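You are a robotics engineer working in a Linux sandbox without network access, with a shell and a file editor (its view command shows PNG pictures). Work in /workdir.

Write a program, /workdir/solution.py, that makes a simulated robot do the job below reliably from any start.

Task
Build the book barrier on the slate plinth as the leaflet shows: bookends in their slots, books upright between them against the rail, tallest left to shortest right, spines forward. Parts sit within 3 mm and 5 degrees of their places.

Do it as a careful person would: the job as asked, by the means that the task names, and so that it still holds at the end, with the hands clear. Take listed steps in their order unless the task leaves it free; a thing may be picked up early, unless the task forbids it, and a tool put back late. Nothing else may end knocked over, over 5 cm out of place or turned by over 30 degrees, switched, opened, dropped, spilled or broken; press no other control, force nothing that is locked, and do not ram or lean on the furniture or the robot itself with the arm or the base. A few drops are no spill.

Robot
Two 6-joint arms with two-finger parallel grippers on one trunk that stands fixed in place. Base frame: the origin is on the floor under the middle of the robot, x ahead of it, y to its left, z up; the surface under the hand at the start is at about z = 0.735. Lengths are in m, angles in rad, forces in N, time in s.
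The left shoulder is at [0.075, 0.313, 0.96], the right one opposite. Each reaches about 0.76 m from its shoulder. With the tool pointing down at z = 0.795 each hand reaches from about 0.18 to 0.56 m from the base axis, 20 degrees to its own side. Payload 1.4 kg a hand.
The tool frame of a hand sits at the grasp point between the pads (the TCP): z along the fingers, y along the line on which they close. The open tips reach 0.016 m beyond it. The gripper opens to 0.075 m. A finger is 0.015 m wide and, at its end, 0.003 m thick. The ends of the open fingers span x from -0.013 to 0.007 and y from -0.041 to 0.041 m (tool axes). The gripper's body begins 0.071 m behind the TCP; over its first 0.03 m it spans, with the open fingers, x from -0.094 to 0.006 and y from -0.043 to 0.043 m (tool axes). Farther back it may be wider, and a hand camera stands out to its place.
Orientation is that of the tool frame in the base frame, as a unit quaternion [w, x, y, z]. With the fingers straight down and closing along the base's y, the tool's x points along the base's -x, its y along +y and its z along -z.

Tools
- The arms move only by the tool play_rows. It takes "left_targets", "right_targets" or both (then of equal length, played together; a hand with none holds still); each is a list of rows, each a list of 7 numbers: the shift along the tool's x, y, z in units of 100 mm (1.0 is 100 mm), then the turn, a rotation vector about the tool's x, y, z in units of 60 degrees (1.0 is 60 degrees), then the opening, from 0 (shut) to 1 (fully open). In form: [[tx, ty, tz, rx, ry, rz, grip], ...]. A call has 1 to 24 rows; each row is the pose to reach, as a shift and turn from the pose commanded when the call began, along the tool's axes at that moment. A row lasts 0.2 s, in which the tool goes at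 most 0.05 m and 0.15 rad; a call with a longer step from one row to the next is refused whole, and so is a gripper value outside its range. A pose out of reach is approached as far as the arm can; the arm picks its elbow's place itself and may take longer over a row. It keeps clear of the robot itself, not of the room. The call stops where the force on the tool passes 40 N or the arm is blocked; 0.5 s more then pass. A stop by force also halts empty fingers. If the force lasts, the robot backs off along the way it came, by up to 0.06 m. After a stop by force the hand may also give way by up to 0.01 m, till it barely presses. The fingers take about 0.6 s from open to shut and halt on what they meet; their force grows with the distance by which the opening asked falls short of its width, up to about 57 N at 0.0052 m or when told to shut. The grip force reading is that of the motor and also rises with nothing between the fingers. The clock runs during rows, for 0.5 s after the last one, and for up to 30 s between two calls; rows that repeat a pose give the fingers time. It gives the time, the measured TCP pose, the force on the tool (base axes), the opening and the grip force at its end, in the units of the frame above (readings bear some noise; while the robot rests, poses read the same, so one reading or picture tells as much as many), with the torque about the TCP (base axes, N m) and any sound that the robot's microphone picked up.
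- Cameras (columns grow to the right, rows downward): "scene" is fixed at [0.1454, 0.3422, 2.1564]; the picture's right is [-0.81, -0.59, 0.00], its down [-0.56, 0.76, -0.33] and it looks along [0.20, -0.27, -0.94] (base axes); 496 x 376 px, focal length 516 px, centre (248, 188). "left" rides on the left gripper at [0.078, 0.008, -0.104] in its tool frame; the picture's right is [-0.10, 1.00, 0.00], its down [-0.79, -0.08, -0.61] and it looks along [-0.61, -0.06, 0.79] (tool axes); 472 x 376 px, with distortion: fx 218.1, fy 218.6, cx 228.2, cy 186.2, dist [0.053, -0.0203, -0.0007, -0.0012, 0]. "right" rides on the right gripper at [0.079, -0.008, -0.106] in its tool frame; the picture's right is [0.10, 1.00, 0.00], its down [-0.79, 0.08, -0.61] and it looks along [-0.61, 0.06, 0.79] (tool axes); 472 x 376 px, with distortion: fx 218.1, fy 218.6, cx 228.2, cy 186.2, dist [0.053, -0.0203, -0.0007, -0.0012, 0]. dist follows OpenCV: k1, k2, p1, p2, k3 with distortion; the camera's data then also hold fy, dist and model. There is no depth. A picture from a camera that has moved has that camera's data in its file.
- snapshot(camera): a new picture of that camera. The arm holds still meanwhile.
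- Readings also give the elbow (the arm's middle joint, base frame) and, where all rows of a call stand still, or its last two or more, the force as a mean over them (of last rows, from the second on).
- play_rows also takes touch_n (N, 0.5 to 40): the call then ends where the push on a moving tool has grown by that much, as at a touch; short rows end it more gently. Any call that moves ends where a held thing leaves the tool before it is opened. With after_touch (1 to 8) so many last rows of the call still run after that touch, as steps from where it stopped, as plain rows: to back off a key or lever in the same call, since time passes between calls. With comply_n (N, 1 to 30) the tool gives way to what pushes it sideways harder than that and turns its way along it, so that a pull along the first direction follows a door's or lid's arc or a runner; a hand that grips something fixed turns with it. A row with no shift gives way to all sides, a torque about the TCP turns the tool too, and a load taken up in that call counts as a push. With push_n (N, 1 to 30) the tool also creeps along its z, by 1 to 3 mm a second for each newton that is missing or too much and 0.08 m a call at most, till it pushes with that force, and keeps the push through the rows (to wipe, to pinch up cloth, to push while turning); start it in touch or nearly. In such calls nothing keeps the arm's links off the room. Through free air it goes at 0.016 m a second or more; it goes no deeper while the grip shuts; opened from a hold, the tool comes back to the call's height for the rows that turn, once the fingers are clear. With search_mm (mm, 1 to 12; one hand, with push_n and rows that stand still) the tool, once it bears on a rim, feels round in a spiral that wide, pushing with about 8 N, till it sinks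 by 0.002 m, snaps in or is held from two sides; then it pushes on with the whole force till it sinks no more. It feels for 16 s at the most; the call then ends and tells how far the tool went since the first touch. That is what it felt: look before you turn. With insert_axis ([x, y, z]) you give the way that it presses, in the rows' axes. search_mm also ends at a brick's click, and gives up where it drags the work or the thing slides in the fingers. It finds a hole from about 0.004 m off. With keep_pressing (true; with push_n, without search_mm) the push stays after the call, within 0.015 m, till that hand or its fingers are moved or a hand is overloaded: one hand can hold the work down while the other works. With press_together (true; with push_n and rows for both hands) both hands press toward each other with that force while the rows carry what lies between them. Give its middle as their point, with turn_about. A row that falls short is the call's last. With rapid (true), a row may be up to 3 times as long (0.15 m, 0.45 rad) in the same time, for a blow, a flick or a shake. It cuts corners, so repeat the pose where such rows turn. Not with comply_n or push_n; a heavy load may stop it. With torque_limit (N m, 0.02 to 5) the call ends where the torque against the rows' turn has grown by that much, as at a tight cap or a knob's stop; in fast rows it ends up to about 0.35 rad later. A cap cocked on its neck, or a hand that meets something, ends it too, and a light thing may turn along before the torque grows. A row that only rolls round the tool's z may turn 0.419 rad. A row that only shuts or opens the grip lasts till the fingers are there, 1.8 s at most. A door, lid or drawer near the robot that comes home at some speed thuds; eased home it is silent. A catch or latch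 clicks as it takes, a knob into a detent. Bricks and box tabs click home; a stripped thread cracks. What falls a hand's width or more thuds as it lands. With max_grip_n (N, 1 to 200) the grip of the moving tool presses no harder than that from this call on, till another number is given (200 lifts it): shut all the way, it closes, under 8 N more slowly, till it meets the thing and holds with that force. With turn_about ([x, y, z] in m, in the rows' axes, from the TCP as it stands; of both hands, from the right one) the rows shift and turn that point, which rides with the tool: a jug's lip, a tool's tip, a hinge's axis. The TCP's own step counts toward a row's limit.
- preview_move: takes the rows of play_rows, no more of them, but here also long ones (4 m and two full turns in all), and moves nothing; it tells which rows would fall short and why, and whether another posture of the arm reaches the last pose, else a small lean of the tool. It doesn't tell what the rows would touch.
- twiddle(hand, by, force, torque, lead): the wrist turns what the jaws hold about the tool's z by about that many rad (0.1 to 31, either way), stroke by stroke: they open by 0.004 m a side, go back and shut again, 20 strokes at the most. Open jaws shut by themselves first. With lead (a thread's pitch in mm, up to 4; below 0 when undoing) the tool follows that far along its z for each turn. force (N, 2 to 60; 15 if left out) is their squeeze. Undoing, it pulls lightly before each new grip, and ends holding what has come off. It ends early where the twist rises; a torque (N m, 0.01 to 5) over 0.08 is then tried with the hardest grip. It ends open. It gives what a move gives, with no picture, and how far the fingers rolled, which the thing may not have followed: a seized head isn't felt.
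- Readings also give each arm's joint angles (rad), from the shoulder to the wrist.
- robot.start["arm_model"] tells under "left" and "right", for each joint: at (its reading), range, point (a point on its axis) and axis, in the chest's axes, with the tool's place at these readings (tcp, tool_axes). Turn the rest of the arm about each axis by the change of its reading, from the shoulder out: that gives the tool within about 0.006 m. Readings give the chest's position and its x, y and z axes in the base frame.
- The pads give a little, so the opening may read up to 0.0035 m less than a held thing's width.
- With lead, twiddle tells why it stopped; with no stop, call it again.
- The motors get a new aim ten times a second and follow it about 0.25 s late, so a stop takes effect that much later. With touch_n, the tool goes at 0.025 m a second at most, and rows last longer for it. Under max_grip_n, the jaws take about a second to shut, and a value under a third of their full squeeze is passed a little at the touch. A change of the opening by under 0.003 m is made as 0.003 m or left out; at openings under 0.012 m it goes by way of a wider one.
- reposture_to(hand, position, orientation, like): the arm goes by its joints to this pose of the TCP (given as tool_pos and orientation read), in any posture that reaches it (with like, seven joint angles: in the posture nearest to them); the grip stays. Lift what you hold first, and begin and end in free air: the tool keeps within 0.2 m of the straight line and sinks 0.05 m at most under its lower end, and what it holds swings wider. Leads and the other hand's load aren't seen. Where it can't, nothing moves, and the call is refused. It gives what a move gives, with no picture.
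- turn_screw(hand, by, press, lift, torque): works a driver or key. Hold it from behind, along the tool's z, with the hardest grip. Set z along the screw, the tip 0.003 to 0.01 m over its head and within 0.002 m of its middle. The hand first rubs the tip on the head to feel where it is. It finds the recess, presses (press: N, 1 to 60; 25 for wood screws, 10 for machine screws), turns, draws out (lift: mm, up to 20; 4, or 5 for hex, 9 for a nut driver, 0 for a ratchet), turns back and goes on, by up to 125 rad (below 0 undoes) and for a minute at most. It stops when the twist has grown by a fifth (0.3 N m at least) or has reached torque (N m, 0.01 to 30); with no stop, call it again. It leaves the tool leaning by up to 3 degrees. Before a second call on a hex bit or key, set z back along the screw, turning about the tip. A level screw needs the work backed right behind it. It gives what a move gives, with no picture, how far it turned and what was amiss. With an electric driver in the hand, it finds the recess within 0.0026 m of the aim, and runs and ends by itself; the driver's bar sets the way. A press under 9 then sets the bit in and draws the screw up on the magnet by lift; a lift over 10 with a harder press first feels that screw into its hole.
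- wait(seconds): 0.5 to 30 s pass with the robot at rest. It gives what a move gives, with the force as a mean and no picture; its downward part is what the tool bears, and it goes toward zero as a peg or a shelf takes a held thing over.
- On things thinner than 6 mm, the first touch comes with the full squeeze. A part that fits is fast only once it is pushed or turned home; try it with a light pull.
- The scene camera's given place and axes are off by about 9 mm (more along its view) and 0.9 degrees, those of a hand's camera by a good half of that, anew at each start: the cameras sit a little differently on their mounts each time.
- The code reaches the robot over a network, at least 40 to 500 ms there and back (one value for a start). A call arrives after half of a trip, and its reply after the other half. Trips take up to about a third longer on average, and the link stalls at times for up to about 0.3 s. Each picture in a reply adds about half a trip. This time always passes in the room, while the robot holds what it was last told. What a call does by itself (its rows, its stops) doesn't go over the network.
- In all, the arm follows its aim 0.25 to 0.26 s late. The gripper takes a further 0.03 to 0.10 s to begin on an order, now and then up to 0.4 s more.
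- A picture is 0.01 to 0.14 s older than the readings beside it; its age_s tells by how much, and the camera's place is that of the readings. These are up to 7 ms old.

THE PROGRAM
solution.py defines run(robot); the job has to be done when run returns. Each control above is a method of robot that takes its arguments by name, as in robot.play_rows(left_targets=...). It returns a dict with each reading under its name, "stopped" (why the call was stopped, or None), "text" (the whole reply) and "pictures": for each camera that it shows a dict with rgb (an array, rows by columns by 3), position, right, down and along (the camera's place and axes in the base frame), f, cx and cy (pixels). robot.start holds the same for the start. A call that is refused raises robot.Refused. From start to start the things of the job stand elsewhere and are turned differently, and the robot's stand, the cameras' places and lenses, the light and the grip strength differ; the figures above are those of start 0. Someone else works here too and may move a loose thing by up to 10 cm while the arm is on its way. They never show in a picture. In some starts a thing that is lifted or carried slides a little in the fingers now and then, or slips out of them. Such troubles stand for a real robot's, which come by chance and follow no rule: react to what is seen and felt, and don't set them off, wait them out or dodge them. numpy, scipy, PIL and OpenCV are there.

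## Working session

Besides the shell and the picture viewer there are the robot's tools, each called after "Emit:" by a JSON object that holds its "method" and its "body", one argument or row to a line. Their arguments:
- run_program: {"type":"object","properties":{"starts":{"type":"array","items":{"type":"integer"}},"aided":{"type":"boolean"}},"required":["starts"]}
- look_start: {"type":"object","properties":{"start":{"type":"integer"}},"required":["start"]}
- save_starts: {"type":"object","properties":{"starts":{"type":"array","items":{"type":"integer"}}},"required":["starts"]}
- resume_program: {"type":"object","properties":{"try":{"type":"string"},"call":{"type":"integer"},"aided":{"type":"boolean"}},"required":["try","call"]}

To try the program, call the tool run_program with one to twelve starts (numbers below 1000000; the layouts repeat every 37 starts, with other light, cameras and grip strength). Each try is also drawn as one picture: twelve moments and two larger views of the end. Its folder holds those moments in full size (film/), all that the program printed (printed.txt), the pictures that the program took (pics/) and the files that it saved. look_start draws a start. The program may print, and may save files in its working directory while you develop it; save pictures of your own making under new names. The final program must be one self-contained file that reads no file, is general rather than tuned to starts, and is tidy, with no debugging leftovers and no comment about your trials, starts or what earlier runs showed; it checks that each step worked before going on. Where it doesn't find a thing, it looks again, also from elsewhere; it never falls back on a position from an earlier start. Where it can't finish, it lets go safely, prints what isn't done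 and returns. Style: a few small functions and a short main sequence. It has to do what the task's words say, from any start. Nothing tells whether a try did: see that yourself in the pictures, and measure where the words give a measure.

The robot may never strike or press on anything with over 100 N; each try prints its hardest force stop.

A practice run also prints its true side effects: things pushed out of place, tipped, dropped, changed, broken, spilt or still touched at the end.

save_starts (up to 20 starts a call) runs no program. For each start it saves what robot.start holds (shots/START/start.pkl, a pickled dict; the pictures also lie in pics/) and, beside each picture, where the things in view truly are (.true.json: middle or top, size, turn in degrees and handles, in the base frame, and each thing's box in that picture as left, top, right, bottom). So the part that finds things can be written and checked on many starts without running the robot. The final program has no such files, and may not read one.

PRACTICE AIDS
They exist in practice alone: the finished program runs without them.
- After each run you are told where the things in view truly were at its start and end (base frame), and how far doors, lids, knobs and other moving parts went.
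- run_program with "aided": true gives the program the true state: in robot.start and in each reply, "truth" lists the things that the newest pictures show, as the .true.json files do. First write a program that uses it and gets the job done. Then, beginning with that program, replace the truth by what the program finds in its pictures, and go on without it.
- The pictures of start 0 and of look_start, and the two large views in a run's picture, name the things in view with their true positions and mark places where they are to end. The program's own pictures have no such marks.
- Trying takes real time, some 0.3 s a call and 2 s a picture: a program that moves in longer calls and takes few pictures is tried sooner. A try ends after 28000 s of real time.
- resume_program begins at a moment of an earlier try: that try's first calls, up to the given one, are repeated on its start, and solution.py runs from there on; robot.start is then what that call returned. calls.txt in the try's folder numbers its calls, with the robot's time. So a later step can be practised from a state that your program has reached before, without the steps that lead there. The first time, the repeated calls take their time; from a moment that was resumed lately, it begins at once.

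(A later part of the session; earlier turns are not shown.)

```bash
cd /workdir; cat solution.py; cat runs/016_start0/notes.txt | cut -c1-220 | head -400
```

```text
for f in ('core','dbg','task'): exec(open(f'/workdir/dev/{f}.py').read())
def run(robot):
    robot=Logged(robot); instrument(); W=World(robot); L,R=W.arms.values(); PL=W.parts['plinth']
    survey(W); compare(W); checkpoint(W,'survey')
    say('===== left'); place_end(W,W.parts['left bookend']); checkpoint(W,'left')
    for name in ('black','white'):
        say('=====',name); place_book(W,W.parts[name]); checkpoint(W,name)
#1 l at [240.9 485.3 994.3] err [ 0.4 -0.5 -1.1] [ 0.   0.  -0.1] F [-1.3  0.3  0.2] g 0.075
#2 l at [ 339.8   79.3 1019.4] err [-0.2 -0.7 -0.6] [-0.1  0.1 -0. ] F [-1.8  0.3 -0.3] g 0.075
#3 look left placed=False 
#4 l at [ 398.8   40.9 1001.8] err [-1.2  0.9  1.8] [-0.1  0.1 -0.2] F [ 2.  -1.7  1.6] g 0.075
#5 look left placed=True plih:159/0.88/0.63
#6 l at [299.  222.1 998.9] err [-1.   2.1 -1.1] [0.1 0.3 0.1] F [-0.5 -0.4  0.8] g 0.075
#7 look left placed=True plih:182/0.90/0.61
#8 l at [ 317.8  397.4 1028.1] err [-2.2 -2.6 -1.9] [ 0.3 -0.1  0.2] F [-0.9 -0.3 -0.4] g 0.075
#9 look left placed=True plih:141/0.74/0.54
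#10 r at [ 338.4  -80.7 1022.3] err [-1.6 -0.7  2.3] [0.3 0.3 0. ] F [-0.5 -1.  -1.6] g 0.075
#11 look right placed=True plih:195/0.91/0.63
#12 r at [398.7 -40.6 998.9] err [-1.3 -0.6 -1.1] [0.1 0.1 0.4] F [ 0.  -0.7 -1.1] g 0.075
#13 look right placed=True plih:159/0.91/0.62
#14 r at [ 302.7 -217.6 1000.8] err [2.7 2.4 0.8] [-0.3  0.1 -0.2] F [0.7 0.9 1.2] g 0.075
#15 look right placed=True plih:187/0.89/0.60
#16 r at [ 320.  -401.4 1028.4] err [-0.  -1.4 -1.6] [-0.2  0.1  0.1] F [-0.9  0.8 -0.1] g 0.075
#17 look right placed=True plih:142/0.68/0.46
#18 l at [348.1 270.1 971.1] err [-1.1 -0.1  2.1] [-0.1  0.2 -0.3] F [ 1.6  0.4 -0.2] g 0.075
#19 look left placed=True plih:142/0.87/0.70 whie:115/0.71/0.71 yelw:128/0.81/0.65 blue:116/0.69/0.62 bron:97/0.74/0.68
      left bookend: est [160.1 273.3  82.5] rot [ 0.   0.  -3.5]  true [170. 270.  82.] yaw 0.0 tilt 0  diff [-9.9  3.3  0.5]
      right bookend: est [ 172.7 -257.8   82.5] rot [ 0.   0.  -4.8]  true [ 170. -270.   82.] yaw 0.0 tilt 0  diff [ 2.7 12.2  0.5]
      black: est [   9.1 -251.4   93. ] rot [0.  0.  1.9]  true [   7. -263.   93.] yaw 0.0 tilt 0  diff [ 2.1 11.6  0. ]
      white: est [  7.  324.2  89. ] rot [0.  0.  0.1]  true [  7. 324.  89.] yaw 0.0 tilt 0  diff [0.  0.2 0. ]
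      green: est [  10.5 -375.8   85. ] rot [0. 0. 0.]  true [   7. -385.   85.] yaw 0.0 tilt 0  diff [3.5 9.2 0. ]
      yellow: est [  8.  202.1  81. ] rot [0. 0. 0.]  true [  7. 202.  81.] yaw 0.0 tilt 0  diff [1.  0.1 0. ]
      blue: est [ -5.1 385.7  77. ] rot [ 0.   0.  -0.1]  true [ -5. 385.  77.] yaw 0.0 tilt 0  diff [-0.1  0.7  0. ]
      pink: est [  -0.5 -314.8   73. ] rot [ 0.   0.  -2.3]  true [  -5. -324.   73.] yaw 0.0 tilt 0  diff [4.5 9.2 0. ]
      brown: est [ -5.2 262.6  69. ] rot [ 0.   0.  -0.3]  true [ -5. 263.  69.] yaw 0.0 tilt 0  diff [-0.2 -0.4  0. ]
      orange: est [  -1.5 -192.    65. ] rot [0.  0.  1.1]  true [  -5. -202.   65.] yaw 0.0 tilt 0  diff [ 3.5 10.  -0. ]
#20 r at [ 347.5 -247.5  970.1] err [ 1.  -1.1  1.1] [ 0.2 -0.1  0.2] F [ 0.2 -0.8  0.6] g 0.075
#21 look right placed=True plih:137/0.91/0.55 blak:112/0.74/0.46 gren:139/0.79/0.63 pink:114/0.83/0.69 orae:119/0.74/0.52
      left bookend: est [160.4 267.7  82.5] rot [ 0.   0.  -3.7]  true [170. 270.  82.] yaw 0.0 tilt 0  diff [-9.6 -2.3  0.5]
      right bookend: est [ 171.2 -263.5   82.5] rot [ 0.  0. -5.]  true [ 170. -270.   82.] yaw 0.0 tilt 0  diff [1.2 6.5 0.5]
      black: est [   7.7 -263.2   93. ] rot [0.  0.  0.2]  true [   7. -263.   93.] yaw 0.0 tilt 0  diff [ 0.7 -0.2  0. ]
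      white: est [  7.3 324.1  89. ] rot [0.  0.  0.1]  true [  7. 324.  89.] yaw 0.0 tilt 0  diff [0.3 0.1 0. ]
      green: est [   8.8 -386.6   85. ] rot [ 0.   0.  -0.1]  true [   7. -385.   85.] yaw 0.0 tilt 0  diff [ 1.8 -1.6  0. ]
      yellow: est [  8.1 202.1  81. ] rot [0. 0. 0.]  true [  7. 202.  81.] yaw 0.0 tilt 0  diff [1.1 0.1 0. ]
      blue: est [ -5.  385.6  77. ] rot [ 0.   0.  -0.1]  true [ -5. 385.  77.] yaw 0.0 tilt 0  diff [-0.   0.6  0. ]
      pink: est [  -4.  -324.7   73. ] rot [ 0.   0.  -0.1]  true [  -5. -324.   73.] yaw 0.0 tilt 0  diff [ 1.  -0.7  0. ]
      brown: est [ -4.9 262.6  69. ] rot [ 0.   0.  -0.3]  true [ -5. 263.  69.] yaw 0.0 tilt 0  diff [ 0.1 -0.4  0. ]
      orange: est [  -4.7 -202.3   65. ] rot [ 0.  0. -0.]  true [  -5. -202.   65.] yaw 0.0 tilt 0  diff [ 0.3 -0.3 -0. ]
      left bookend: est [160.4 267.7  82.5] rot [ 0.   0.  -3.7]  true [170. 270.  82.] yaw 0.0 tilt 0  diff [-9.6 -2.3  0.5]
      right bookend: est [ 171.2 -263.5   82.5] rot [ 0.  0. -5.]  true [ 170. -270.   82.] yaw 0.0 tilt 0  diff [1.2 6.5 0.5]
      black: est [   7.7 -263.2   93. ] rot [0.  0.  0.2]  true [   7. -263.   93.] yaw 0.0 tilt 0  diff [ 0.7 -0.2  0. ]
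      white: est [  7.3 324.1  89. ] rot [0.  0.  0.1]  true [  7. 324.  89.] yaw 0.0 tilt 0  diff [0.3 0.1 0. ]
      green: est [   8.8 -386.6   85. ] rot [ 0.   0.  -0.1]  true [   7. -385.   85.] yaw 0.0 tilt 0  diff [ 1.8 -1.6  0. ]
      yellow: est [  8.1 202.1  81. ] rot [0. 0. 0.]  true [  7. 202.  81.] yaw 0.0 tilt 0  diff [1.1 0.1 0. ]
      blue: est [ -5.  385.6  77. ] rot [ 0.   0.  -0.1]  true [ -5. 385.  77.] yaw 0.0 tilt 0  diff [-0.   0.6  0. ]
      pink: est [  -4.  -324.7   73. ] rot [ 0.   0.  -0.1]  true [  -5. -324.   73.] yaw 0.0 tilt 0  diff [ 1.  -0.7  0. ]
      brown: est [ -4.9 262.6  69. ] rot [ 0.   0.  -0.3]  true [ -5. 263.  69.] yaw 0.0 tilt 0  diff [ 0.1 -0.4  0. ]
      orange: est [  -4.7 -202.3   65. ] rot [ 0.  0. -0.]  true [  -5. -202.   65.] yaw 0.0 tilt 0  diff [ 0.3 -0.3 -0. ]
checkpoint survey at call 21
===== left
#22 l at [493.6 272.8 963.9] err [-1.7  0.5 -0. ] [ 0.1 -0.  -0.2] F [-0.2 -0.6  0. ] g 0.075
#23 l at [531.4 274.  958.9] err [ 0.1 -2.1 -0.1] [-0.1  0.  -0.1] F [-1.   0.   0.1] g 0.075
#24 look left placed=True whie:87/0.94/0.55 yelw:81/0.95/0.55 lefd:68/0.87/0.86
      left bookend: est [172.  270.2  82.5] rot [ 0.   0.  -0.2]  true [170. 270.  82.] yaw 0.0 tilt 0  diff [2.  0.2 0.5]
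      right bookend: est [ 171.9 -263.2   82.5] rot [ 0.  0. -5.]  true [ 170. -270.   82.] yaw 0.0 tilt 0  diff [1.9 6.8 0.5]
      black: est [   7.8 -263.2   93. ] rot [0.  0.  0.2]  true [   7. -263.   93.] yaw 0.0 tilt 0  diff [ 0.8 -0.2  0. ]
      white: est [  7.6 324.4  89. ] rot [0.  0.  0.2]  true [  7. 324.  89.] yaw 0.0 tilt 0  diff [0.6 0.4 0. ]
      green: est [   8.8 -386.6   85. ] rot [ 0.   0.  -0.1]  true [   7. -385.   85.] yaw 0.0 tilt 0  diff [ 1.8 -1.6  0. ]
      yellow: est [  8. 202.  81.] rot [ 0.   0.  -0.1]  true [  7. 202.  81.] yaw 0.0 tilt 0  diff [ 1. -0.  0.]
      blue: est [ -4.9 385.8  77. ] rot [ 0.   0.  -0.2]  true [ -5. 385.  77.] yaw 0.0 tilt 0  diff [0.1 0.8 0. ]
      pink: est [  -4.  -324.6   73. ] rot [ 0.   0.  -0.1]  true [  -5. -324.   73.] yaw 0.0 tilt 0  diff [ 1.  -0.6  0. ]
      brown: est [ -4.7 262.7  69. ] rot [ 0.   0.  -0.2]  true [ -5. 263.  69.] yaw 0.0 tilt 0  diff [ 0.3 -0.3  0. ]
      orange: est [  -4.7 -202.3   65. ] rot [ 0.  0. -0.]  true [  -5. -202.   65.] yaw 0.0 tilt 0  diff [ 0.3 -0.3 -0. ]
#25 l at [579.2 276.8 914.1] err [-2.8 -1.8  0.1] [-0.2 -0.   0.2] F [-2.9 -0.6 -0.7] g 0.075
#26 look left placed=True yelw:20/0.98/0.00 lefd:85/0.87/0.79
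      left bookend: est [171.4 270.6  82.5] rot [0.  0.  0.2]  true [170. 270.  82.] yaw 0.0 tilt 0  diff [1.4 0.6 0.5]
#27 l at [614.8 276.5 899. ] err [-1.6 -2.   1. ] [ 0.2 -0.3 -0.3] F [-2.2  0.5 -0.3] g 0.0399
#28 l at [615.9 278.3 898.8] err [-0.5 -0.2  0.8] [ 0.1 -0.2 -0.1] F [-0.6 -0.3  0.1] g 0.0399
#29 l at [615.8 278.3 898.9]  F [-1.3  0.4  0.5] g 0.0178
#30 look left placed=False lefd:68/0.87/0.85?
      left bookend: est [170.8 270.8  83.2] rot [-0.1 -0.2  0.1]  true [170. 270.  82.] yaw 0.0 tilt 0  diff [0.8 0.8 1.2]
#31 l at [618.9 278.3 912.2] err [ 3.3 -0.4 -2.8] [ 0.1 -0.2 -0.1] F [ 1.   0.3 -5.9] g 0.0178
      imprint 0.93 at rest 0.92 slide [-0.3  0.3 -0.7]
#32 look left placed=False lefd:69/0.92/0.87?
      left bookend: est [174.1 270.8  96.4] rot [ 0.1 -0.5  0. ]  true [172. 271.  93.] yaw 0.0 tilt 0  diff [ 2.1 -0.2  3.4]
#33 l at [623.8 277.  935.3] err [ 5.  -1.3 -2.9] [-0.  -0.3 -0.3] F [ 2.9  0.8 -5.4] g 0.0178
      imprint 0.94 at rest 0.94 slide [-0.4  0.3 -0.4]
#34 look left placed=False lefd:68/0.93/0.86?
      left bookend: est [179.3 269.6 119.5] rot [ 0.1 -0.8 -0.3]  true [177. 270. 116.] yaw 0.0 tilt 0  diff [ 2.3 -0.4  3.5]
#35 l at [579.6 136.2 973.8] err [-0.5 -3.6 -2.2] [-0.3 -0.4 -0.3] F [-0.3  0.1 -5.9] g 0.0178
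      imprint 0.94 at rest 0.94 slide [-0.4  0.4 -0.6]
#36 look left placed=False lefd:67/0.91/0.87?
      left bookend: est [134.7 124.4 158.6] rot [-3.2  0.9 -0.3]  true [132. 124. 155.] yaw 0.0 tilt 3  diff [2.7 0.4 3.6]
#37 l at [441.5 160.5 972.8] err [ 0.1 -0.9 -3.2] [ 0.5  0.1 -0.1] F [ 0.9 -0.5 -5.4] g 0.0178
      imprint 0.93 at rest 0.93 slide [-0.3  0.2 -0.4]
#38 look left placed=True plih:87/0.80/0.59 whie:35/0.74/0.42 yelw:115/0.78/0.52 bron:84/0.59/0.55 lefd:69/0.86/0.85?
      left bookend: est [ -8.5 144.7 157.3] rot [-5.3  3.4 -0. ]  true [ -8. 146. 156.] yaw 0.0 tilt 6  diff [-0.5 -1.3  1.3]
#39 l at [443.3 160.1 951.4] err [ 2.  -1.3  1.8] [-0.1 -0.7  0.2] F [ 0.  -0.3 -5.2] g 0.0178
      imprint 0.84 at rest 0.83 slide [ 0.3 -0.1 -0.2]
#40 look left placed=True plih:91/0.77/0.53 whie:28/0.75/0.27 yelw:130/0.69/0.58 bron:78/0.74/0.56 lefd:67/0.90/0.84?
      left bookend: est [ -3.2 142.3 136.6] rot [-6.3  2.4  0.1]  true [ -4. 143. 136.] yaw 0.0 tilt 7  diff [ 0.8 -0.7  0.6]
checkpoint overleft at call 40
#41 l at [444.  151.7 933.6] err [2.2 0.4 4.1] [-0.3 -0.8  0. ] F [-0.2 -0.5 -4.2] g 0.0178
      imprint 0.81 at rest 0.80 slide [-1.3  0.9 -1.5]
#42 look left placed=True plih:98/0.69/0.47 whie:23/0.77/0.19 yelw:146/0.72/0.71 bron:63/0.71/0.53 lefd:70/0.86/0.80?
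   insert (-6, 6, 6, 3, 6) [-1.4  6.8 27.3 -6.2  2.2  0. ]
      left bookend: est [ -3.  135.2 119.2] rot [-6.2  2.2  0. ]  true [ -3. 136. 119.] yaw 0.0 tilt 6  diff [-0.  -0.8  0.2]
#43 l at [442.4 144.4 927.5] err [0.6 1.1 1. ] [ 0.1 -0.3  0. ] F [-0.2  0.4 -6.7] g 0.0178
      imprint 0.84 at rest 0.83 slide [-0.2  0.3 -0.6]
#44 look left placed=True plih:99/0.84/0.52 whie:18/0.88/0.28 yelw:157/0.68/0.66 bron:52/0.72/0.52 lefd:69/0.87/0.76?
   insert (-6, -2, 3, 3, 6) [-5.  -0.7 21.4 -6.   2.8 -0.1]
      left bookend: est [ -5.8 127.3 113.3] rot [-6.   2.8 -0.1]  true [ -6. 128. 113.] yaw 0.0 tilt 6  diff [ 0.2 -0.7  0.3]
#45 l at [444.2 143.6 925.7] err [2.4 0.3 5.2] [-0.3 -0.8  0. ] F [ 1.1 -0.4 -4.9] g 0.0178
      imprint 0.82 at rest 0.82 slide [ 0.2  0.1 -0.7]
#46 look left placed=True plih:100/0.71/0.55 whie:16/0.76/0.40 yelw:161/0.67/0.60 bron:47/0.66/0.43 lefd:67/0.87/0.78?
   insert (-6, -2, -3, 3, 6) [-2.3 -2.5 19.7 -6.3  2.2 -0.2]
      left bookend: est [ -3.9 125.9 111.6] rot [-6.3  2.2 -0.2]  true [ -3. 126. 110.] yaw 0.0 tilt 6  diff [-0.9 -0.1  1.6]
#47 l at [444.2 146.2 924.2] err [ 2.2 -1.1  4.7] [-0.3 -0.7  0.1] F [-0.6 -0.5 -4.6] g 0.0178
      imprint 0.84 at rest 0.83 slide [ 0.6 -0.2 -0.1]
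#48 look left placed=True plih:108/0.80/0.62 whie:16/0.87/0.28 yelw:160/0.66/0.60 bron:49/0.74/0.43 lefd:69/0.90/0.82?
   insert (-6, 2, -4, 3, 6) [-2.5 -1.  17.9 -6.4  2.3 -0.2]
      left bookend: est [ -4.  127.6 109.8] rot [-6.4  2.3 -0.2]  true [ -3. 128. 109.] yaw 0.0 tilt 6  diff [-1.  -0.4  0.8]
#49 l at [445.  148.4 922.9] err [ 3.3 -2.9  5.4] [-0.9 -0.8 -0.2] F [-0.1 -0.4 -4.8] g 0.0178
      imprint 0.80 at rest 0.79 slide [ 0.5  0.  -0.2]
#50 look left placed=True plih:104/0.74/0.55 whie:17/0.87/0.25 yelw:160/0.68/0.60 bron:48/0.74/0.38 lefd:69/0.88/0.78?
   insert (-6, 6, -6, 3, 6) [-0.6  0.2 16.5 -7.   2.2 -0.2]
      left bookend: est [ -2.2 129.7 108.3] rot [-7.   2.2 -0.2]  true [ -1. 130. 107.] yaw 0.0 tilt 7  diff [-1.2 -0.3  1.3]
#51 l at [445.5 148.2 922.4] err [-2.2 -2.   5.9] [-1.1 -0.6 -0.3] F [-3.1  0.  -3.2] g 0.0178
      imprint 0.86 at rest 0.85 slide [ 0.5 -0.1 -0.9]
#52 look left placed=True plih:106/0.72/0.51 whie:18/0.88/0.19 yelw:159/0.68/0.57 bron:49/0.66/0.34 lefd:69/0.88/0.77?
   insert (0, 5, -7, 3, 6) [-0.5  0.3 16.7 -7.1  2.4 -0.4]
      left bookend: est [ -1.9 129.8 108.5] rot [-7.1  2.4 -0.4]  true [ -1. 130. 107.] yaw 0.0 tilt 7  diff [-0.9 -0.2  1.5]
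#53 l at [447.8 144.5 923.2] err [-5.8 -2.   7.6] [-0.8  0.1 -0.6] F [-3.3  0.2  0.2] g 0.0178
      imprint 0.93 at rest 0.92 slide [ 0.4 -0.1 -0.3]
#54 look left placed=True plih:106/0.79/0.54 whie:14/0.98/0.00 yelw:161/0.68/0.57 bron:46/0.50/0.40 lefd:67/0.89/0.79?
   insert (6, 4, -8, 3, 5) [-0.8  0.3 17.4 -5.8  3.1 -0.7]
      left bookend: est [ -1.1 127.9 109.3] rot [-5.8  3.1 -0.7]  true [  0. 128. 108.] yaw 0.0 tilt 6  diff [-1.1 -0.1  1.3]
#55 l at [443.4 137.9 923.1] err [-4.7 -2.2 10.3] [-0.5  0.6 -0.8] F [-2.   0.5  1.9] g 0.0178
      imprint 0.89 at rest 0.88 slide [ 0.4  0.  -0.2]
#56 look left placed=True plih:101/0.75/0.56 whie:13/0.99/0.00 yelw:163/0.68/0.58 bron:24/0.70/0.18 lefd:67/0.79/0.82?
   insert (6, 3, -10, 1, 3) [ 0.3  0.3 15.4 -3.6  1.6 -0.7]
      left bookend: est [ -2.1 124.9 107.7] rot [-3.6  1.6 -0.7]  true [ -1. 125. 107.] yaw 0.0 tilt 4  diff [-1.1 -0.1  0.7]
#57 l at [438.6 129.4 921.3] err [-0.7  0.3 11.2] [-0.2 -0.4 -0.5] F [-5.4  2.1  1.9] g 0.0178
      imprint 0.81 at rest 0.79 slide [-1.   1.  -0.7]
#58 look left placed=True plih:102/0.77/0.48 whie:12/0.97/0.00 yelw:158/0.72/0.67 bron:9/0.95/0.03 lefd:68/0.74/0.80?
   insert (0, 0, -12, 0, 0) [ 1.8  0.  12.7 -0.2 -0.4 -0.2]
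      left bookend: est [ -3.6 119.7 105.1] rot [-0.2 -0.4 -0.2]  true [ -4. 120. 105.] yaw 0.0 tilt 0  diff [ 0.4 -0.3  0.1]
#59 l at [438.5 129.9 915.7] err [-1.6  0.4 -5.2] [ 0.   0.7 -0.1] F [ 1.8 -0.3 -3.5] g 0.0178
#60 l at [438.9 130.6 915.4]  F [ 0.4 -0.3  1.1] g 0.0338
#61 l at [409.1 132.7 953.4] err [ 0.2  2.1 -2. ] [ 0.1  0.2 -0.2] F [ 0.6 -0.4 -1.1] g 0.075
#62 look left placed=True plih:100/0.79/0.54 whie:29/0.74/0.29 yelw:124/0.70/0.66 bron:75/0.68/0.61 lefd:104/0.78/0.87
   seated [-1.9 -1.5  2.  -0.6  0.3 -0.5]
      left bookend: est [ -6.3 118.7  94.5] rot [-0.6  0.3 -0.5]  true [ -5. 120.  93.] yaw 0.0 tilt 0  diff [-1.3 -1.3  1.5]
#63 l at [ 302.3  381.5 1027.7] err [ 2.3  1.5 -2.3] [-0.2 -0.2 -0.2] F [-0.1 -0.2 -0.4] g 0.075
checkpoint left at call 63
===== black
#64 r at [ 348.4 -252.2  968.9] err [ 0.6  0.3 -0.1] [-0.1  0.1  0.2] F [0.2 1.4 0.3] g 0.075
#65 look right placed=True plih:141/0.93/0.58 blak:119/0.73/0.42 gren:131/0.84/0.65 pink:116/0.80/0.65 orae:122/0.71/0.52
      left bookend: est [ -6.3 118.7  94.5] rot [-0.6  0.3 -0.4]  true [ -5. 120.  93.] yaw 0.0 tilt 0  diff [-1.3 -1.3  1.5]
      right bookend: est [ 170.1 -264.1   82.5] rot [ 0.  0. -5.]  true [ 170. -270.   82.] yaw 0.0 tilt 0  diff [0.1 5.9 0.5]
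      black: est [   7.9 -263.3   93. ] rot [0.  0.  0.3]  true [   7. -263.   93.] yaw 0.0 tilt 0  diff [ 0.9 -0.3  0. ]
< truncated lines 163-178 >
...     black: est [   8.  -262.1   92.8] rot [0.2 0.2 0.3]  true [   7. -262.   93.] yaw 0.0 tilt 0  diff [ 1.  -0.1 -0.2]
#73 r at [ 383.9 -251.3  867.1] err [ 0.1 -0.6 -1.1] [-0.2  0.  -0.2] F [ 0.2 -0.2 -4.3] g 0.0298
      imprint 0.96 at rest 0.96 slide [ 0. -0.  0.]
#74 look right placed=True plih:99/0.92/0.54 blak:70/0.71/0.34? gren:82/0.73/0.47 pink:137/0.85/0.57 orae:156/0.54/0.31
      black: est [   7.3 -263.1  106.7] rot [0.1 0.4 0. ]  true [   6. -263.  107.] yaw -1.0 tilt 0  diff [ 1.3 -0.1 -0.3]
#75 r at [ 385.8 -251.6 1006.3] err [ 2.6 -0.1 -1.7] [ 0.1  0.1 -0.1] F [-0.5  0.6 -4.3] g 0.0298
      imprint 0.94 at rest 0.93 slide [-0.1 -0.  -0.1]
#76 look right placed=True plih:52/0.79/0.77 blak:71/0.59/0.24? gren:99/0.71/0.27 pink:61/0.79/0.21 orae:66/0.74/0.50
      black: est [   8.6 -262.7  247.6] rot [-0.   0.6  0.1]  true [   8. -262.  247.] yaw -1.0 tilt 1  diff [ 0.6 -0.7  0.6]
#77 r at [ 366.8 -124.1 1008.9] err [ 0.1 -0.6  0.8] [ 0.1 -0.1  0.2] F [-0.3 -0.6 -3.2] g 0.0298
      imprint 0.93 at rest 0.93 slide [-0.3  0.1 -0.1]
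#78 look right placed=True plih:72/0.82/0.63 blak:70/0.73/0.22? gren:11/0.97/0.39 pink:55/0.86/0.40 orae:56/0.89/0.27 lefd:31/0.92/0.45
      black: est [  -8.4 -135.7  249. ] rot [0.1 0.1 0.2]  true [ -10. -136.  249.] yaw -1.0 tilt 0  diff [1.6 0.3 0. ]
#79 r at [346.7  83.3 932.4] err [-3.7 -1.1  3.5] [0.3 0.2 0. ] F [ 0.4 -1.1 -3.6] g 0.0298
      imprint 0.90 at rest 0.89 slide [-0.3  0.2 -0. ]
#80 look right placed=True plih:120/0.85/0.30 blak:72/0.55/0.21? whie:35/0.60/0.18 yelw:161/0.62/0.70 bron:34/0.80/0.22 orae:12/0.90/0.00 lefd:72/0.87/0.58 rigd:67/0.68/0.59
      black: est [-30.2  70.7 171.1] rot [ 0.2  0.5 -0.1]  true [-33.  71. 171.] yaw -1.0 tilt 0  diff [ 2.8 -0.3  0.1]
#81 r at [348.6  82.  905.7] err [-1.7 -2.4  3.6] [0.  0.4 0.2] F [-0.2 -0.1 -3.9] g 0.0298
      imprint 0.92 at rest 0.91 slide [-0.2  0.2  0.1]
#82 look right placed=True plih:148/0.89/0.38 blak:69/0.49/0.28? whie:14/0.93/0.30 yelw:189/0.61/0.74 bron:43/0.71/0.10 orae:10/0.94/0.00 lefd:70/0.84/0.55 rigd:66/0.69/0.59
      black: est [-31.   69.5 145.6] rot [-0.   0.4 -0.1]  true [-33.  69. 146.] yaw -1.0 tilt 0  diff [ 2.   0.5 -0.4]
#83 r at [347.9  95.8 887.1] err [-2.4 -4.4  0.6] [-0.3  0.3  0.1] F [-0.8 -1.1 -3.8] g 0.0298
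#84 r at [350.1 103.8 879.1] err [-0.3 -2.4  2.7] [-0.   0.2  0. ] F [-1.  -1.4 -3.3] g 0.0298
#85 r at [349.3 103.4 876. ] err [-1.1 -2.8  1.5] [-0.1  0.5 -0.1] F [0.  0.5 0.5] g 0.0298
      imprint 0.94 at rest 0.92 slide [-0.3  0.2 -0.1]
#86 look right placed=True plih:173/0.59/0.46 blak:70/0.68/0.32? whie:21/0.98/0.34 yelw:146/0.65/0.73 bron:105/0.68/0.67 lefd:27/0.77/0.73 rigd:27/0.84/0.52
   set [-1.9 -3.  -0.3 -0.1  0.5 -0.1] corr [0. 0. 0. 0. 0. 0.]
      black: est [-30.7  91.3 116.7] rot [-0.1  0.5 -0.1]  true [-33.  91. 117.] yaw -1.0 tilt 0  diff [ 2.3  0.3 -0.3]
#87 r at [350.5 100.4 882.6] err [-1.4 -2.  -3.9] [-0.3  0.2 -0.2] F [ 0.4  2.5 -2.7] g 0.0298
#88 r at [351.6 106.5 878.7] err [-0.4 -2.   2.3] [ 0.2  0.  -0.1] F [-0.4 -0.2 -3.1] g 0.0298
#89 r at [350.8 106.8 875.9] err [-1.1 -1.7  1.4] [-0.2  0.3  0.1] F [ 0.4 -0.8  1.9] g 0.0298
      imprint 0.91 at rest 0.90 slide [-0.3  0.2 -0.2]
#90 look right placed=True plih:165/0.61/0.44 blak:71/0.66/0.28? whie:22/0.97/0.30 yelw:143/0.63/0.73 bron:107/0.69/0.62 lefd:27/0.78/0.55 rigd:27/0.82/0.53
   set [ 0.1  0.3 -0.3 -0.1  0.3  0.2] corr [1.5 2.4 0.  0.  0.  0. ]
      black: est [-29.   94.7 116.7] rot [-0.1  0.3  0.2]  true [-31.  95. 117.] yaw 0.0 tilt 1  diff [ 2.  -0.3 -0.3]
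#91 r at [351.7 105.8 876.8] err [ 0.7 -0.8  0.4] [0. 0. 0.] F [-0.6 -0.7 -2.2] g 0.0298
#92 r at [351.9 106.4 877.6]  F [ 0.3 -0.4  0.7] g 0.0458
#93 r at [319.7 107.2 879.8] err [ 1.3  0.9 -2.2] [0.1 0.5 0.1] F [ 0.4  1.1 -0.2] g 0.0458
#94 look right placed=True plih:180/0.60/0.40 blak:110/0.65/0.20 whie:71/0.90/0.66 yelw:109/0.74/0.72 bron:134/0.72/0.53 lefd:36/0.85/0.57 rigd:46/0.72/0.64
   free [-0.2 -0.1  0.   0.   0.   0.1]
      black: est [-29.7  94.1 117. ] rot [0.  0.  0.1]  true [-31.  94. 117.] yaw 0.0 tilt 0  diff [1.3 0.1 0. ]
#95 r at [319.  106.6 879.1]  F [ 0.8 -0.3 -0.5] g 0.0118
#96 r at [322.2 106.1 878.3] err [-0.9  0.1 -1.7] [-0.3 -0.  -0.1] F [-1.9 -2.1  0.3] g 0.0118
#97 r at [322.4 106.2 878.7] err [-0.7  0.2 -1.3] [0.  0.2 0.1] F [ 0.3  1.5 -0.2] g 0.0118
#98 r at [322.5 106.8 879.1] err [-0.6  0.7 -0.9] [ 0.1 -0.  -0. ] F [0.1 1.  0.3] g 0.0118
#99 r at [338.1 105.5 883.9] err [ 1.8 -1.2  3.9] [ 0.2 -0.6 -0.2] F [-1.4  0.7  0.5] g 0.0118
#100 look right placed=True plih:178/0.64/0.44 blak:75/0.74/0.33 whie:25/0.90/0.31 yelw:143/0.72/0.72 bron:146/0.76/0.55 lefd:29/0.78/0.55 rigd:32/0.73/0.56
   push [-19.1  -1.1  -0.    0.    0.   -0.1] side 0.8
      black: est [-19.6  93.1 117. ] rot [ 0.   0.  -0.1]  true [-21.  94. 117.] yaw 0.0 tilt 0  diff [ 1.4 -0.9 -0. ]
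#101 r at [346.1 108.1 883.9] err [1.4 0.6 3.9] [ 0.5 -0.7 -0.3] F [-1.1 -0.9 -0.5] g 0.0118
#102 look right placed=True plih:168/0.75/0.36 blak:73/0.78/0.30 whie:23/0.97/0.26 yelw:152/0.74/0.70 bron:115/0.68/0.53 lefd:30/0.75/0.62 rigd:27/0.89/0.61
   push [-8.7  0.1 -0.   0.   0.   0.5] side 1.2
      black: est [ -9.2  94.3 117. ] rot [0.  0.  0.5]  true [-11.  94. 117.] yaw 0.0 tilt 0  diff [ 1.8  0.3 -0. ]
#103 r at [355.3 106.3 881.8] err [ 2.6 -1.7  1.8] [-0.  -0.7 -0.5] F [-2.  -1.5 -0.4] g 0.0118
#104 look right placed=True plih:160/0.82/0.40 blak:71/0.80/0.34 whie:21/0.99/0.28 yelw:163/0.70/0.72 bron:101/0.67/0.64 lefd:47/0.80/0.63 rigd:26/0.90/0.54
   push [ 0.2 -1.2 -0.   0.   0.  -1.2] side 1.2
      black: est [ -0.3  93.  117. ] rot [ 0.   0.  -1.2]  true [ -2.  94. 117.] yaw -1.0 tilt 0  diff [ 1.7 -1.  -0. ]
#105 r at [356.6 108.8 880.6] err [-5.1  0.7  0.6] [-0.   0.3  0.6] F [-3.7 -0.7  0.3] g 0.0118
#106 look right placed=True plih:156/0.85/0.41 blak:70/0.74/0.37 whie:22/0.99/0.34 yelw:160/0.73/0.75 bron:109/0.67/0.66 lefd:33/0.82/0.77 rigd:24/0.90/0.47
   push [ 1.8  0.2 -0.   0.   0.   1.4] side 2.2
      black: est [  1.3  94.4 117. ] rot [0.  0.  1.4]  true [ -1.  93. 117.] yaw 0.0 tilt 0  diff [ 2.3  1.4 -0. ]
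#107 r at [329.3 103.7 882.8] err [ 1.2 -0.5 -3.2] [ 0.   0.3 -0.1] F [ 0.2 -0.3 -0.4] g 0.0118
#108 look right placed=True plih:195/0.67/0.46 blak:59/0.67/0.34 whie:27/0.92/0.26 yelw:140/0.77/0.74 bron:139/0.78/0.61 lefd:41/0.83/0.76 rigd:35/0.77/0.48
   pushed [ 0.5 -0.6 -0.   0.   0.   0.9]
      black: est [  0.   93.6 117. ] rot [0.  0.  0.9]  true [ -2.  93. 117.] yaw 0.0 tilt 0  diff [ 2.   0.6 -0. ]
#109 r at [ 302.2 -380.6 1029.1] err [ 2.2 -0.6 -0.9] [ 0.  -0.1  0. ] F [-0.2  1.4 -1.3] g 0.0745
checkpoint black at call 109
===== white
#110 l at [351.6 338.4 965.8] err [-2.   2.1 -3.2] [-0.1  0.2 -0. ] F [-0.9  0.   0.4] g 0.075
#111 look left placed=True plih:41/0.49/0.39 blak:65/0.75/0.50 whie:106/0.76/0.62 yelw:117/0.83/0.54 blue:121/0.70/0.66 bron:126/0.62/0.52 lefd:86/0.70/0.60
      left bookend: est [ -4.8 119.5  94. ] rot [-0.4  0.4 -0.7]  true [ -5. 120.  93.] yaw 0.0 tilt 0  diff [ 0.2 -0.5  1. ]
      right bookend: est [ 168.2 -267.6   82.5] rot [ 0.  0. -0.]  true [ 170. -270.   82.] yaw 0.0 tilt 0  diff [-1.8  2.4  0.5]
      black: est [ -0.4  92.8 117. ] rot [0.  0.  0.3]  true [ -2.  93. 117.] yaw 0.0 tilt 0  diff [ 1.6 -0.2 -0. ]
      white: est [  8.4 325.3  89. ] rot [0.  0.  0.1]  true [  7. 324.  89.] yaw 0.0 tilt 0  diff [1.4 1.3 0. ]
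      green: est [   8.8 -386.6   85. ] rot [ 0.   0.  -0.2]  true [   7. -385.   85.] yaw 0.0 tilt 0  diff [ 1.8 -1.6 -0. ]
      yellow: est [  8.6 202.9  81. ] rot [ 0.   0.  -0.1]  true [  7. 202.  81.] yaw 0.0 tilt 0  diff [1.6 0.9 0. ]
      blue: est [ -3.8 386.1  77. ] rot [0.  0.  0.3]  true [ -5. 385.  77.] yaw 0.0 tilt 0  diff [ 1.2  1.1 -0. ]
      pink: est [  -3.8 -324.8   73. ] rot [ 0.   0.  -0.1]  true [  -5. -324.   73.] yaw 0.0 tilt 0  diff [ 1.2 -0.8 -0. ]
      brown: est [ -3.9 263.2  69. ] rot [ 0.   0.  -0.9]  true [ -5. 263.  69.] yaw 0.0 tilt 0  diff [ 1.1  0.2 -0. ]
      orange: est [  -4.3 -202.4   65. ] rot [ 0.  0. -0.]  true [  -5. -202.   65.] yaw 0.0 tilt 0  diff [ 0.7 -0.4 -0. ]
#112 l at [356.2 337.2 939.9] err [ 0.6 -0.1 -0. ] [ 0.2  0.2 -0.1] F [ 1.2 -0.5  0.8] g 0.075
#113 l at [356.6 338.7 854.7] err [1.  1.4 2.7] [-0.  -0.3  0. ] F [ 1.6  0.9 -0.3] g 0.042
#114 look left placed=True plih:27/0.43/0.39 blak:17/0.77/0.50 whie:95/0.85/0.19 yelw:111/0.73/0.41 blue:115/0.61/0.62 bron:103/0.62/0.35 lefd:46/0.76/0.61
      white: est [  9.  325.1  89. ] rot [0. 0. 0.]  true [  7. 324.  89.] yaw 0.0 tilt 0  diff [2.  1.1 0. ]
#115 l at [386.1 338.  842.3] err [-4.1  1.  -1.7] [-0.2  0.2 -0.1] F [-0.5  0.6  0.8] g 0.042
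#116 l at [391.3 337.4 845.1] err [1.1 0.4 1.1] [ 0.2 -0.2 -0.3] F [-0.8  0.9  1.2] g 0.042
#117 l at [391.4 337.4 845. ]  F [-1.5 -0.6  1.5] g 0.0256
#118 look left placed=True blak:12/0.80/0.52 whie:67/0.88/0.48? yelw:149/0.84/0.50 blue:147/0.70/0.62 bron:148/0.54/0.39
      white: est [  8.8 325.8  88.9] rot [-0.  -0.2  0.1]  true [  7. 324.  89.] yaw 0.0 tilt 0  diff [ 1.8  1.8 -0.1]
#119 l at [391.4 338.4 860.7] err [-0.1  0.9 -0.3] [ 0.2 -0.   0.1] F [ 0.6  0.6 -2.4] g 0.0256
      imprint 0.95 at rest 0.94 slide [-0.  -0.   0.2]
#120 look left placed=True blak:13/0.85/0.64 whie:68/0.90/0.51? yelw:149/0.85/0.51 blue:140/0.75/0.61 bron:148/0.60/0.38 lefd:9/0.77/0.63
      white: est [  7.6 326.3 103.3] rot [ 0.1 -0.   0.2]  true [  6. 325. 103.] yaw 0.0 tilt 0  diff [1.6 1.3 0.3]
#121 l at [ 390.8  337.2 1028.7] err [ 0.2 -0.6 -4.2] [0.1 0.4 0.1] F [ 0.1  0.2 -3.1] g 0.0256
      imprint 0.94 at rest 0.93 slide [0.2 0.  0.1]
#122 look left placed=True blak:27/0.86/0.63 whie:67/0.73/0.56? yelw:98/0.77/0.62 blue:55/0.92/0.44 bron:59/0.86/0.55 lefd:42/0.69/0.76
      white: est [  6.6 325.3 273.5] rot [0.2 0.2 0.2]  true [  5. 324. 272.] yaw 0.0 tilt 1  diff [1.6 1.3 1.5]
#123 l at [ 370.   197.4 1080.6] err [-0.9  1.  -0.3] [-0.4 -0.3 -0.1] F [-0.4  0.7 -3.5] g 0.0256
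      imprint 0.93 at rest 0.93 slide [0.1 0.1 0.1]
#124 look left placed=True blak:84/0.82/0.41 whie:68/0.72/0.57? yelw:27/0.50/0.52 blue:16/0.71/0.31 bron:16/0.84/0.54 lefd:44/0.80/0.59 rigd:28/0.76/0.31
      white: est [-12.  184.8 325. ] rot [-0.3 -0.3 -0.1]  true [-14. 184. 324.] yaw 0.0 tilt 0  diff [2.  0.8 1. ]
#125 l at [ 348.3   54.1 1079.9] err [-2.8 -0.9 -1. ] [-0.4 -0.1 -0.2] F [-0.7  1.4 -3.5] g 0.0256
      imprint 0.95 at rest 0.95 slide [ 0.3 -0.   0.2]
#126 look left placed=True blak:80/0.85/0.47 whie:68/0.72/0.44? yelw:45/0.65/0.51 bron:15/0.87/0.49 orae:46/0.82/0.40 lefd:13/0.86/0.64 rigd:66/0.70/0.74
      white: est [-32.3  40.9 323.4] rot [-0.3 -0.3 -0.2]  true [-35.  41. 322.] yaw -1.0 tilt 0  diff [ 2.7 -0.1  1.4]
#127 l at [348.5  52.8 896. ] err [-2.6 -2.2  0.8] [-0.3 -0.2 -0.3] F [ 0.8 -0.7 -1.6] g 0.0256
      imprint 0.94 at rest 0.94 slide [0.1 0.1 0.1]
#128 look left placed=True plih:197/0.79/0.48 blak:127/0.76/0.31 whie:68/0.81/0.44? yelw:169/0.58/0.69 orae:63/0.82/0.43 lefd:50/0.81/0.70 rigd:51/0.72/0.51
      white: est [-32.6  41.1 139.8] rot [-0.6 -0.2 -0.2]  true [-34.  41. 139.] yaw -1.0 tilt 1  diff [1.4 0.1 0.8]
#129 l at [348.3  72.5 876.4] err [-3.3  1.6 -2.8] [0.3 0.1 0.2] F [-0.4 -0.8 -2.2] g 0.0256
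#130 l at [351.   76.2 871.4] err [-0.6 -0.7  2.2] [-0.3 -0.3  0.2] F [-0.6 -1.5 -2. ] g 0.0256
#131 l at [349.7  77.1 868.7] err [-1.9  0.2  1.5] [-0.1  0.  -0.1] F [-2.4  0.9  1.1] g 0.0256
      imprint 0.92 at rest 0.92 slide [ 0.4 -0.1  0.4]
#132 look left placed=True plih:190/0.61/0.51 blak:45/0.64/0.24 whie:69/0.89/0.41? yelw:163/0.67/0.62 bron:25/0.49/0.06 orae:40/0.77/0.43 lefd:48/0.86/0.71 rigd:59/0.77/0.48
   set [-1.7 -0.3  0.6 -0.1 -0.2 -0.2] corr [0. 0. 0. 0. 0. 0.]
      white: est [-31.6  64.8 113.6] rot [-0.1 -0.2 -0.2]  true [-33.  65. 113.] yaw -1.0 tilt 0  diff [ 1.4 -0.2  0.6]
#133 l at [349.3  76.4 869.7] err [-0.3 -0.5  0.2] [-0.1  0.  -0.2] F [-0.6 -0.1 -0.7] g 0.0256
#134 l at [349.2  76.4 869.6]  F [-0.1 -0.5 -0.3] g 0.0418
#135 l at [316.1  77.3 874.5] err [ 0.3 -0.1  0.5] [ 0.1  0.3 -0.3] F [ 0.   0.1 -0.8] g 0.0418
#136 look left placed=True plih:179/0.61/0.47 blak:32/0.62/0.19 whie:94/0.90/0.18 yelw:134/0.76/0.61 bron:96/0.72/0.49 orae:53/0.67/0.45 lefd:39/0.79/0.63 rigd:48/0.75/0.50
   free [-2.1 -0.3 -0.   0.   0.  -0.2]
      white: est [-31.6  64.7 113. ] rot [ 0.   0.  -0.2]  true [-33.  65. 113.] yaw -1.0 tilt 0  diff [ 1.4 -0.3 -0. ]
#137 l at [316.9  78.4 873.7]  F [-0.2 -0.1  0.1] g 0.0118
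#138 l at [318.9  78.2 872.5] err [-1.6  0.8  0.5] [ 0.2  0.1 -0. ] F [0.  0.3 0.1] g 0.0118
#139 l at [320.8  76.2 872. ] err [ 0.3 -1.1 -0. ] [-0.2 -0.1 -0. ] F [-0.3 -0.7  0.6] g 0.0118
#140 l at [335.5  76.6 874.6] err [-0.1  0.6  2.6] [-0.2 -0.4  0.5] F [-2.  -0.2 -0.8] g 0.0118
#141 look left placed=True plih:186/0.63/0.46 blak:47/0.69/0.14 whie:58/0.88/0.35 yelw:149/0.68/0.58 bron:51/0.62/0.07 orae:56/0.72/0.57 lefd:51/0.85/0.59 rigd:48/0.68/0.60
   push [-20.1  -0.2  -0.    0.    0.    0.8] side 0.8
      white: est [-20.6  64.8 113. ] rot [0.  0.  0.8]  true [-22.  64. 113.] yaw 0.0 tilt 0  diff [ 1.4  0.8 -0. ]
#142 l at [343.9  77.6 874.4] err [0.2 0.8 2.4] [-0.2 -0.2  0.2] F [-0.5 -0.3 -0.4] g 0.0118
#143 look left placed=True plih:198/0.64/0.46 blak:47/0.78/0.18 whie:59/0.74/0.35 yelw:155/0.69/0.59 bron:37/0.61/0.07 orae:50/0.72/0.46 lefd:52/0.84/0.66 rigd:54/0.81/0.56
   push [-9.9 -0.  -0.   0.   0.   1.2] side 1.7
      white: est [-10.4  65.  113. ] rot [0.  0.  1.2]  true [-12.  64. 113.] yaw 0.0 tilt 0  diff [ 1.6  1.  -0. ]
#144 l at [352.4  78.7 872.8] err [0.9 0.9 0.8] [-0.2 -0.2  0.3] F [-1.6  0.5  0.3] g 0.0118
#145 look left placed=True plih:200/0.61/0.39 blak:48/0.75/0.19 whie:66/0.75/0.28 yelw:161/0.71/0.57 bron:31/0.53/0.07 orae:37/0.72/0.62 lefd:54/0.85/0.57 rigd:60/0.80/0.60
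   push [-1.2 -0.3 -0.   0.   0.   1.1] side 2.8
      white: est [ -1.7  64.7 113. ] rot [0.  0.  1.1]  true [ -4.  64. 113.] yaw 0.0 tilt 0  diff [ 2.3  0.7 -0. ]
#146 l at [355.   79.7 869.3] err [-5.4  0.5 -2.7] [ 0.4  0.4 -0.4] F [-5.4  1.4  1.1] g 0.0118
#147 look left placed=True plih:201/0.56/0.45 blak:70/0.74/0.29 whie:62/0.83/0.31 yelw:165/0.68/0.57 bron:22/0.49/0.07 orae:36/0.73/0.53 lefd:56/0.87/0.71 rigd:63/0.73/0.50
   push [ 1.6 -0.2 -0.   0.   0.   0.6] side 3.4
      white: est [  1.1  64.8 113. ] rot [0.  0.  0.6]  true [ -1.  64. 113.] yaw 0.0 tilt 0  diff [ 2.1  0.8 -0. ]
#148 l at [327.4  76.4 878.5] err [ 0.5 -0.1  0.5] [-0.   0.3 -0.2] F [-0.2 -1.   0.1] g 0.0118
#149 look left placed=True plih:192/0.61/0.49 blak:68/0.79/0.25 whie:50/0.89/0.25 yelw:141/0.72/0.61 bron:86/0.58/0.50 orae:52/0.66/0.42 lefd:48/0.81/0.66 rigd:50/0.77/0.50
   pushed [ 0.7  0.1 -0.   0.   0.   0.3]
      white: est [  0.2  65.1 113. ] rot [0.  0.  0.3]  true [ -2.  65. 113.] yaw 0.0 tilt 0  diff [ 2.2  0.1 -0. ]
#150 l at [ 299.6  376.1 1030. ] err [-0.4 -3.9  0. ] [0.4 0.1 0.2] F [-0.8 -1.   0.1] g 0.0745
checkpoint white at call 150
```

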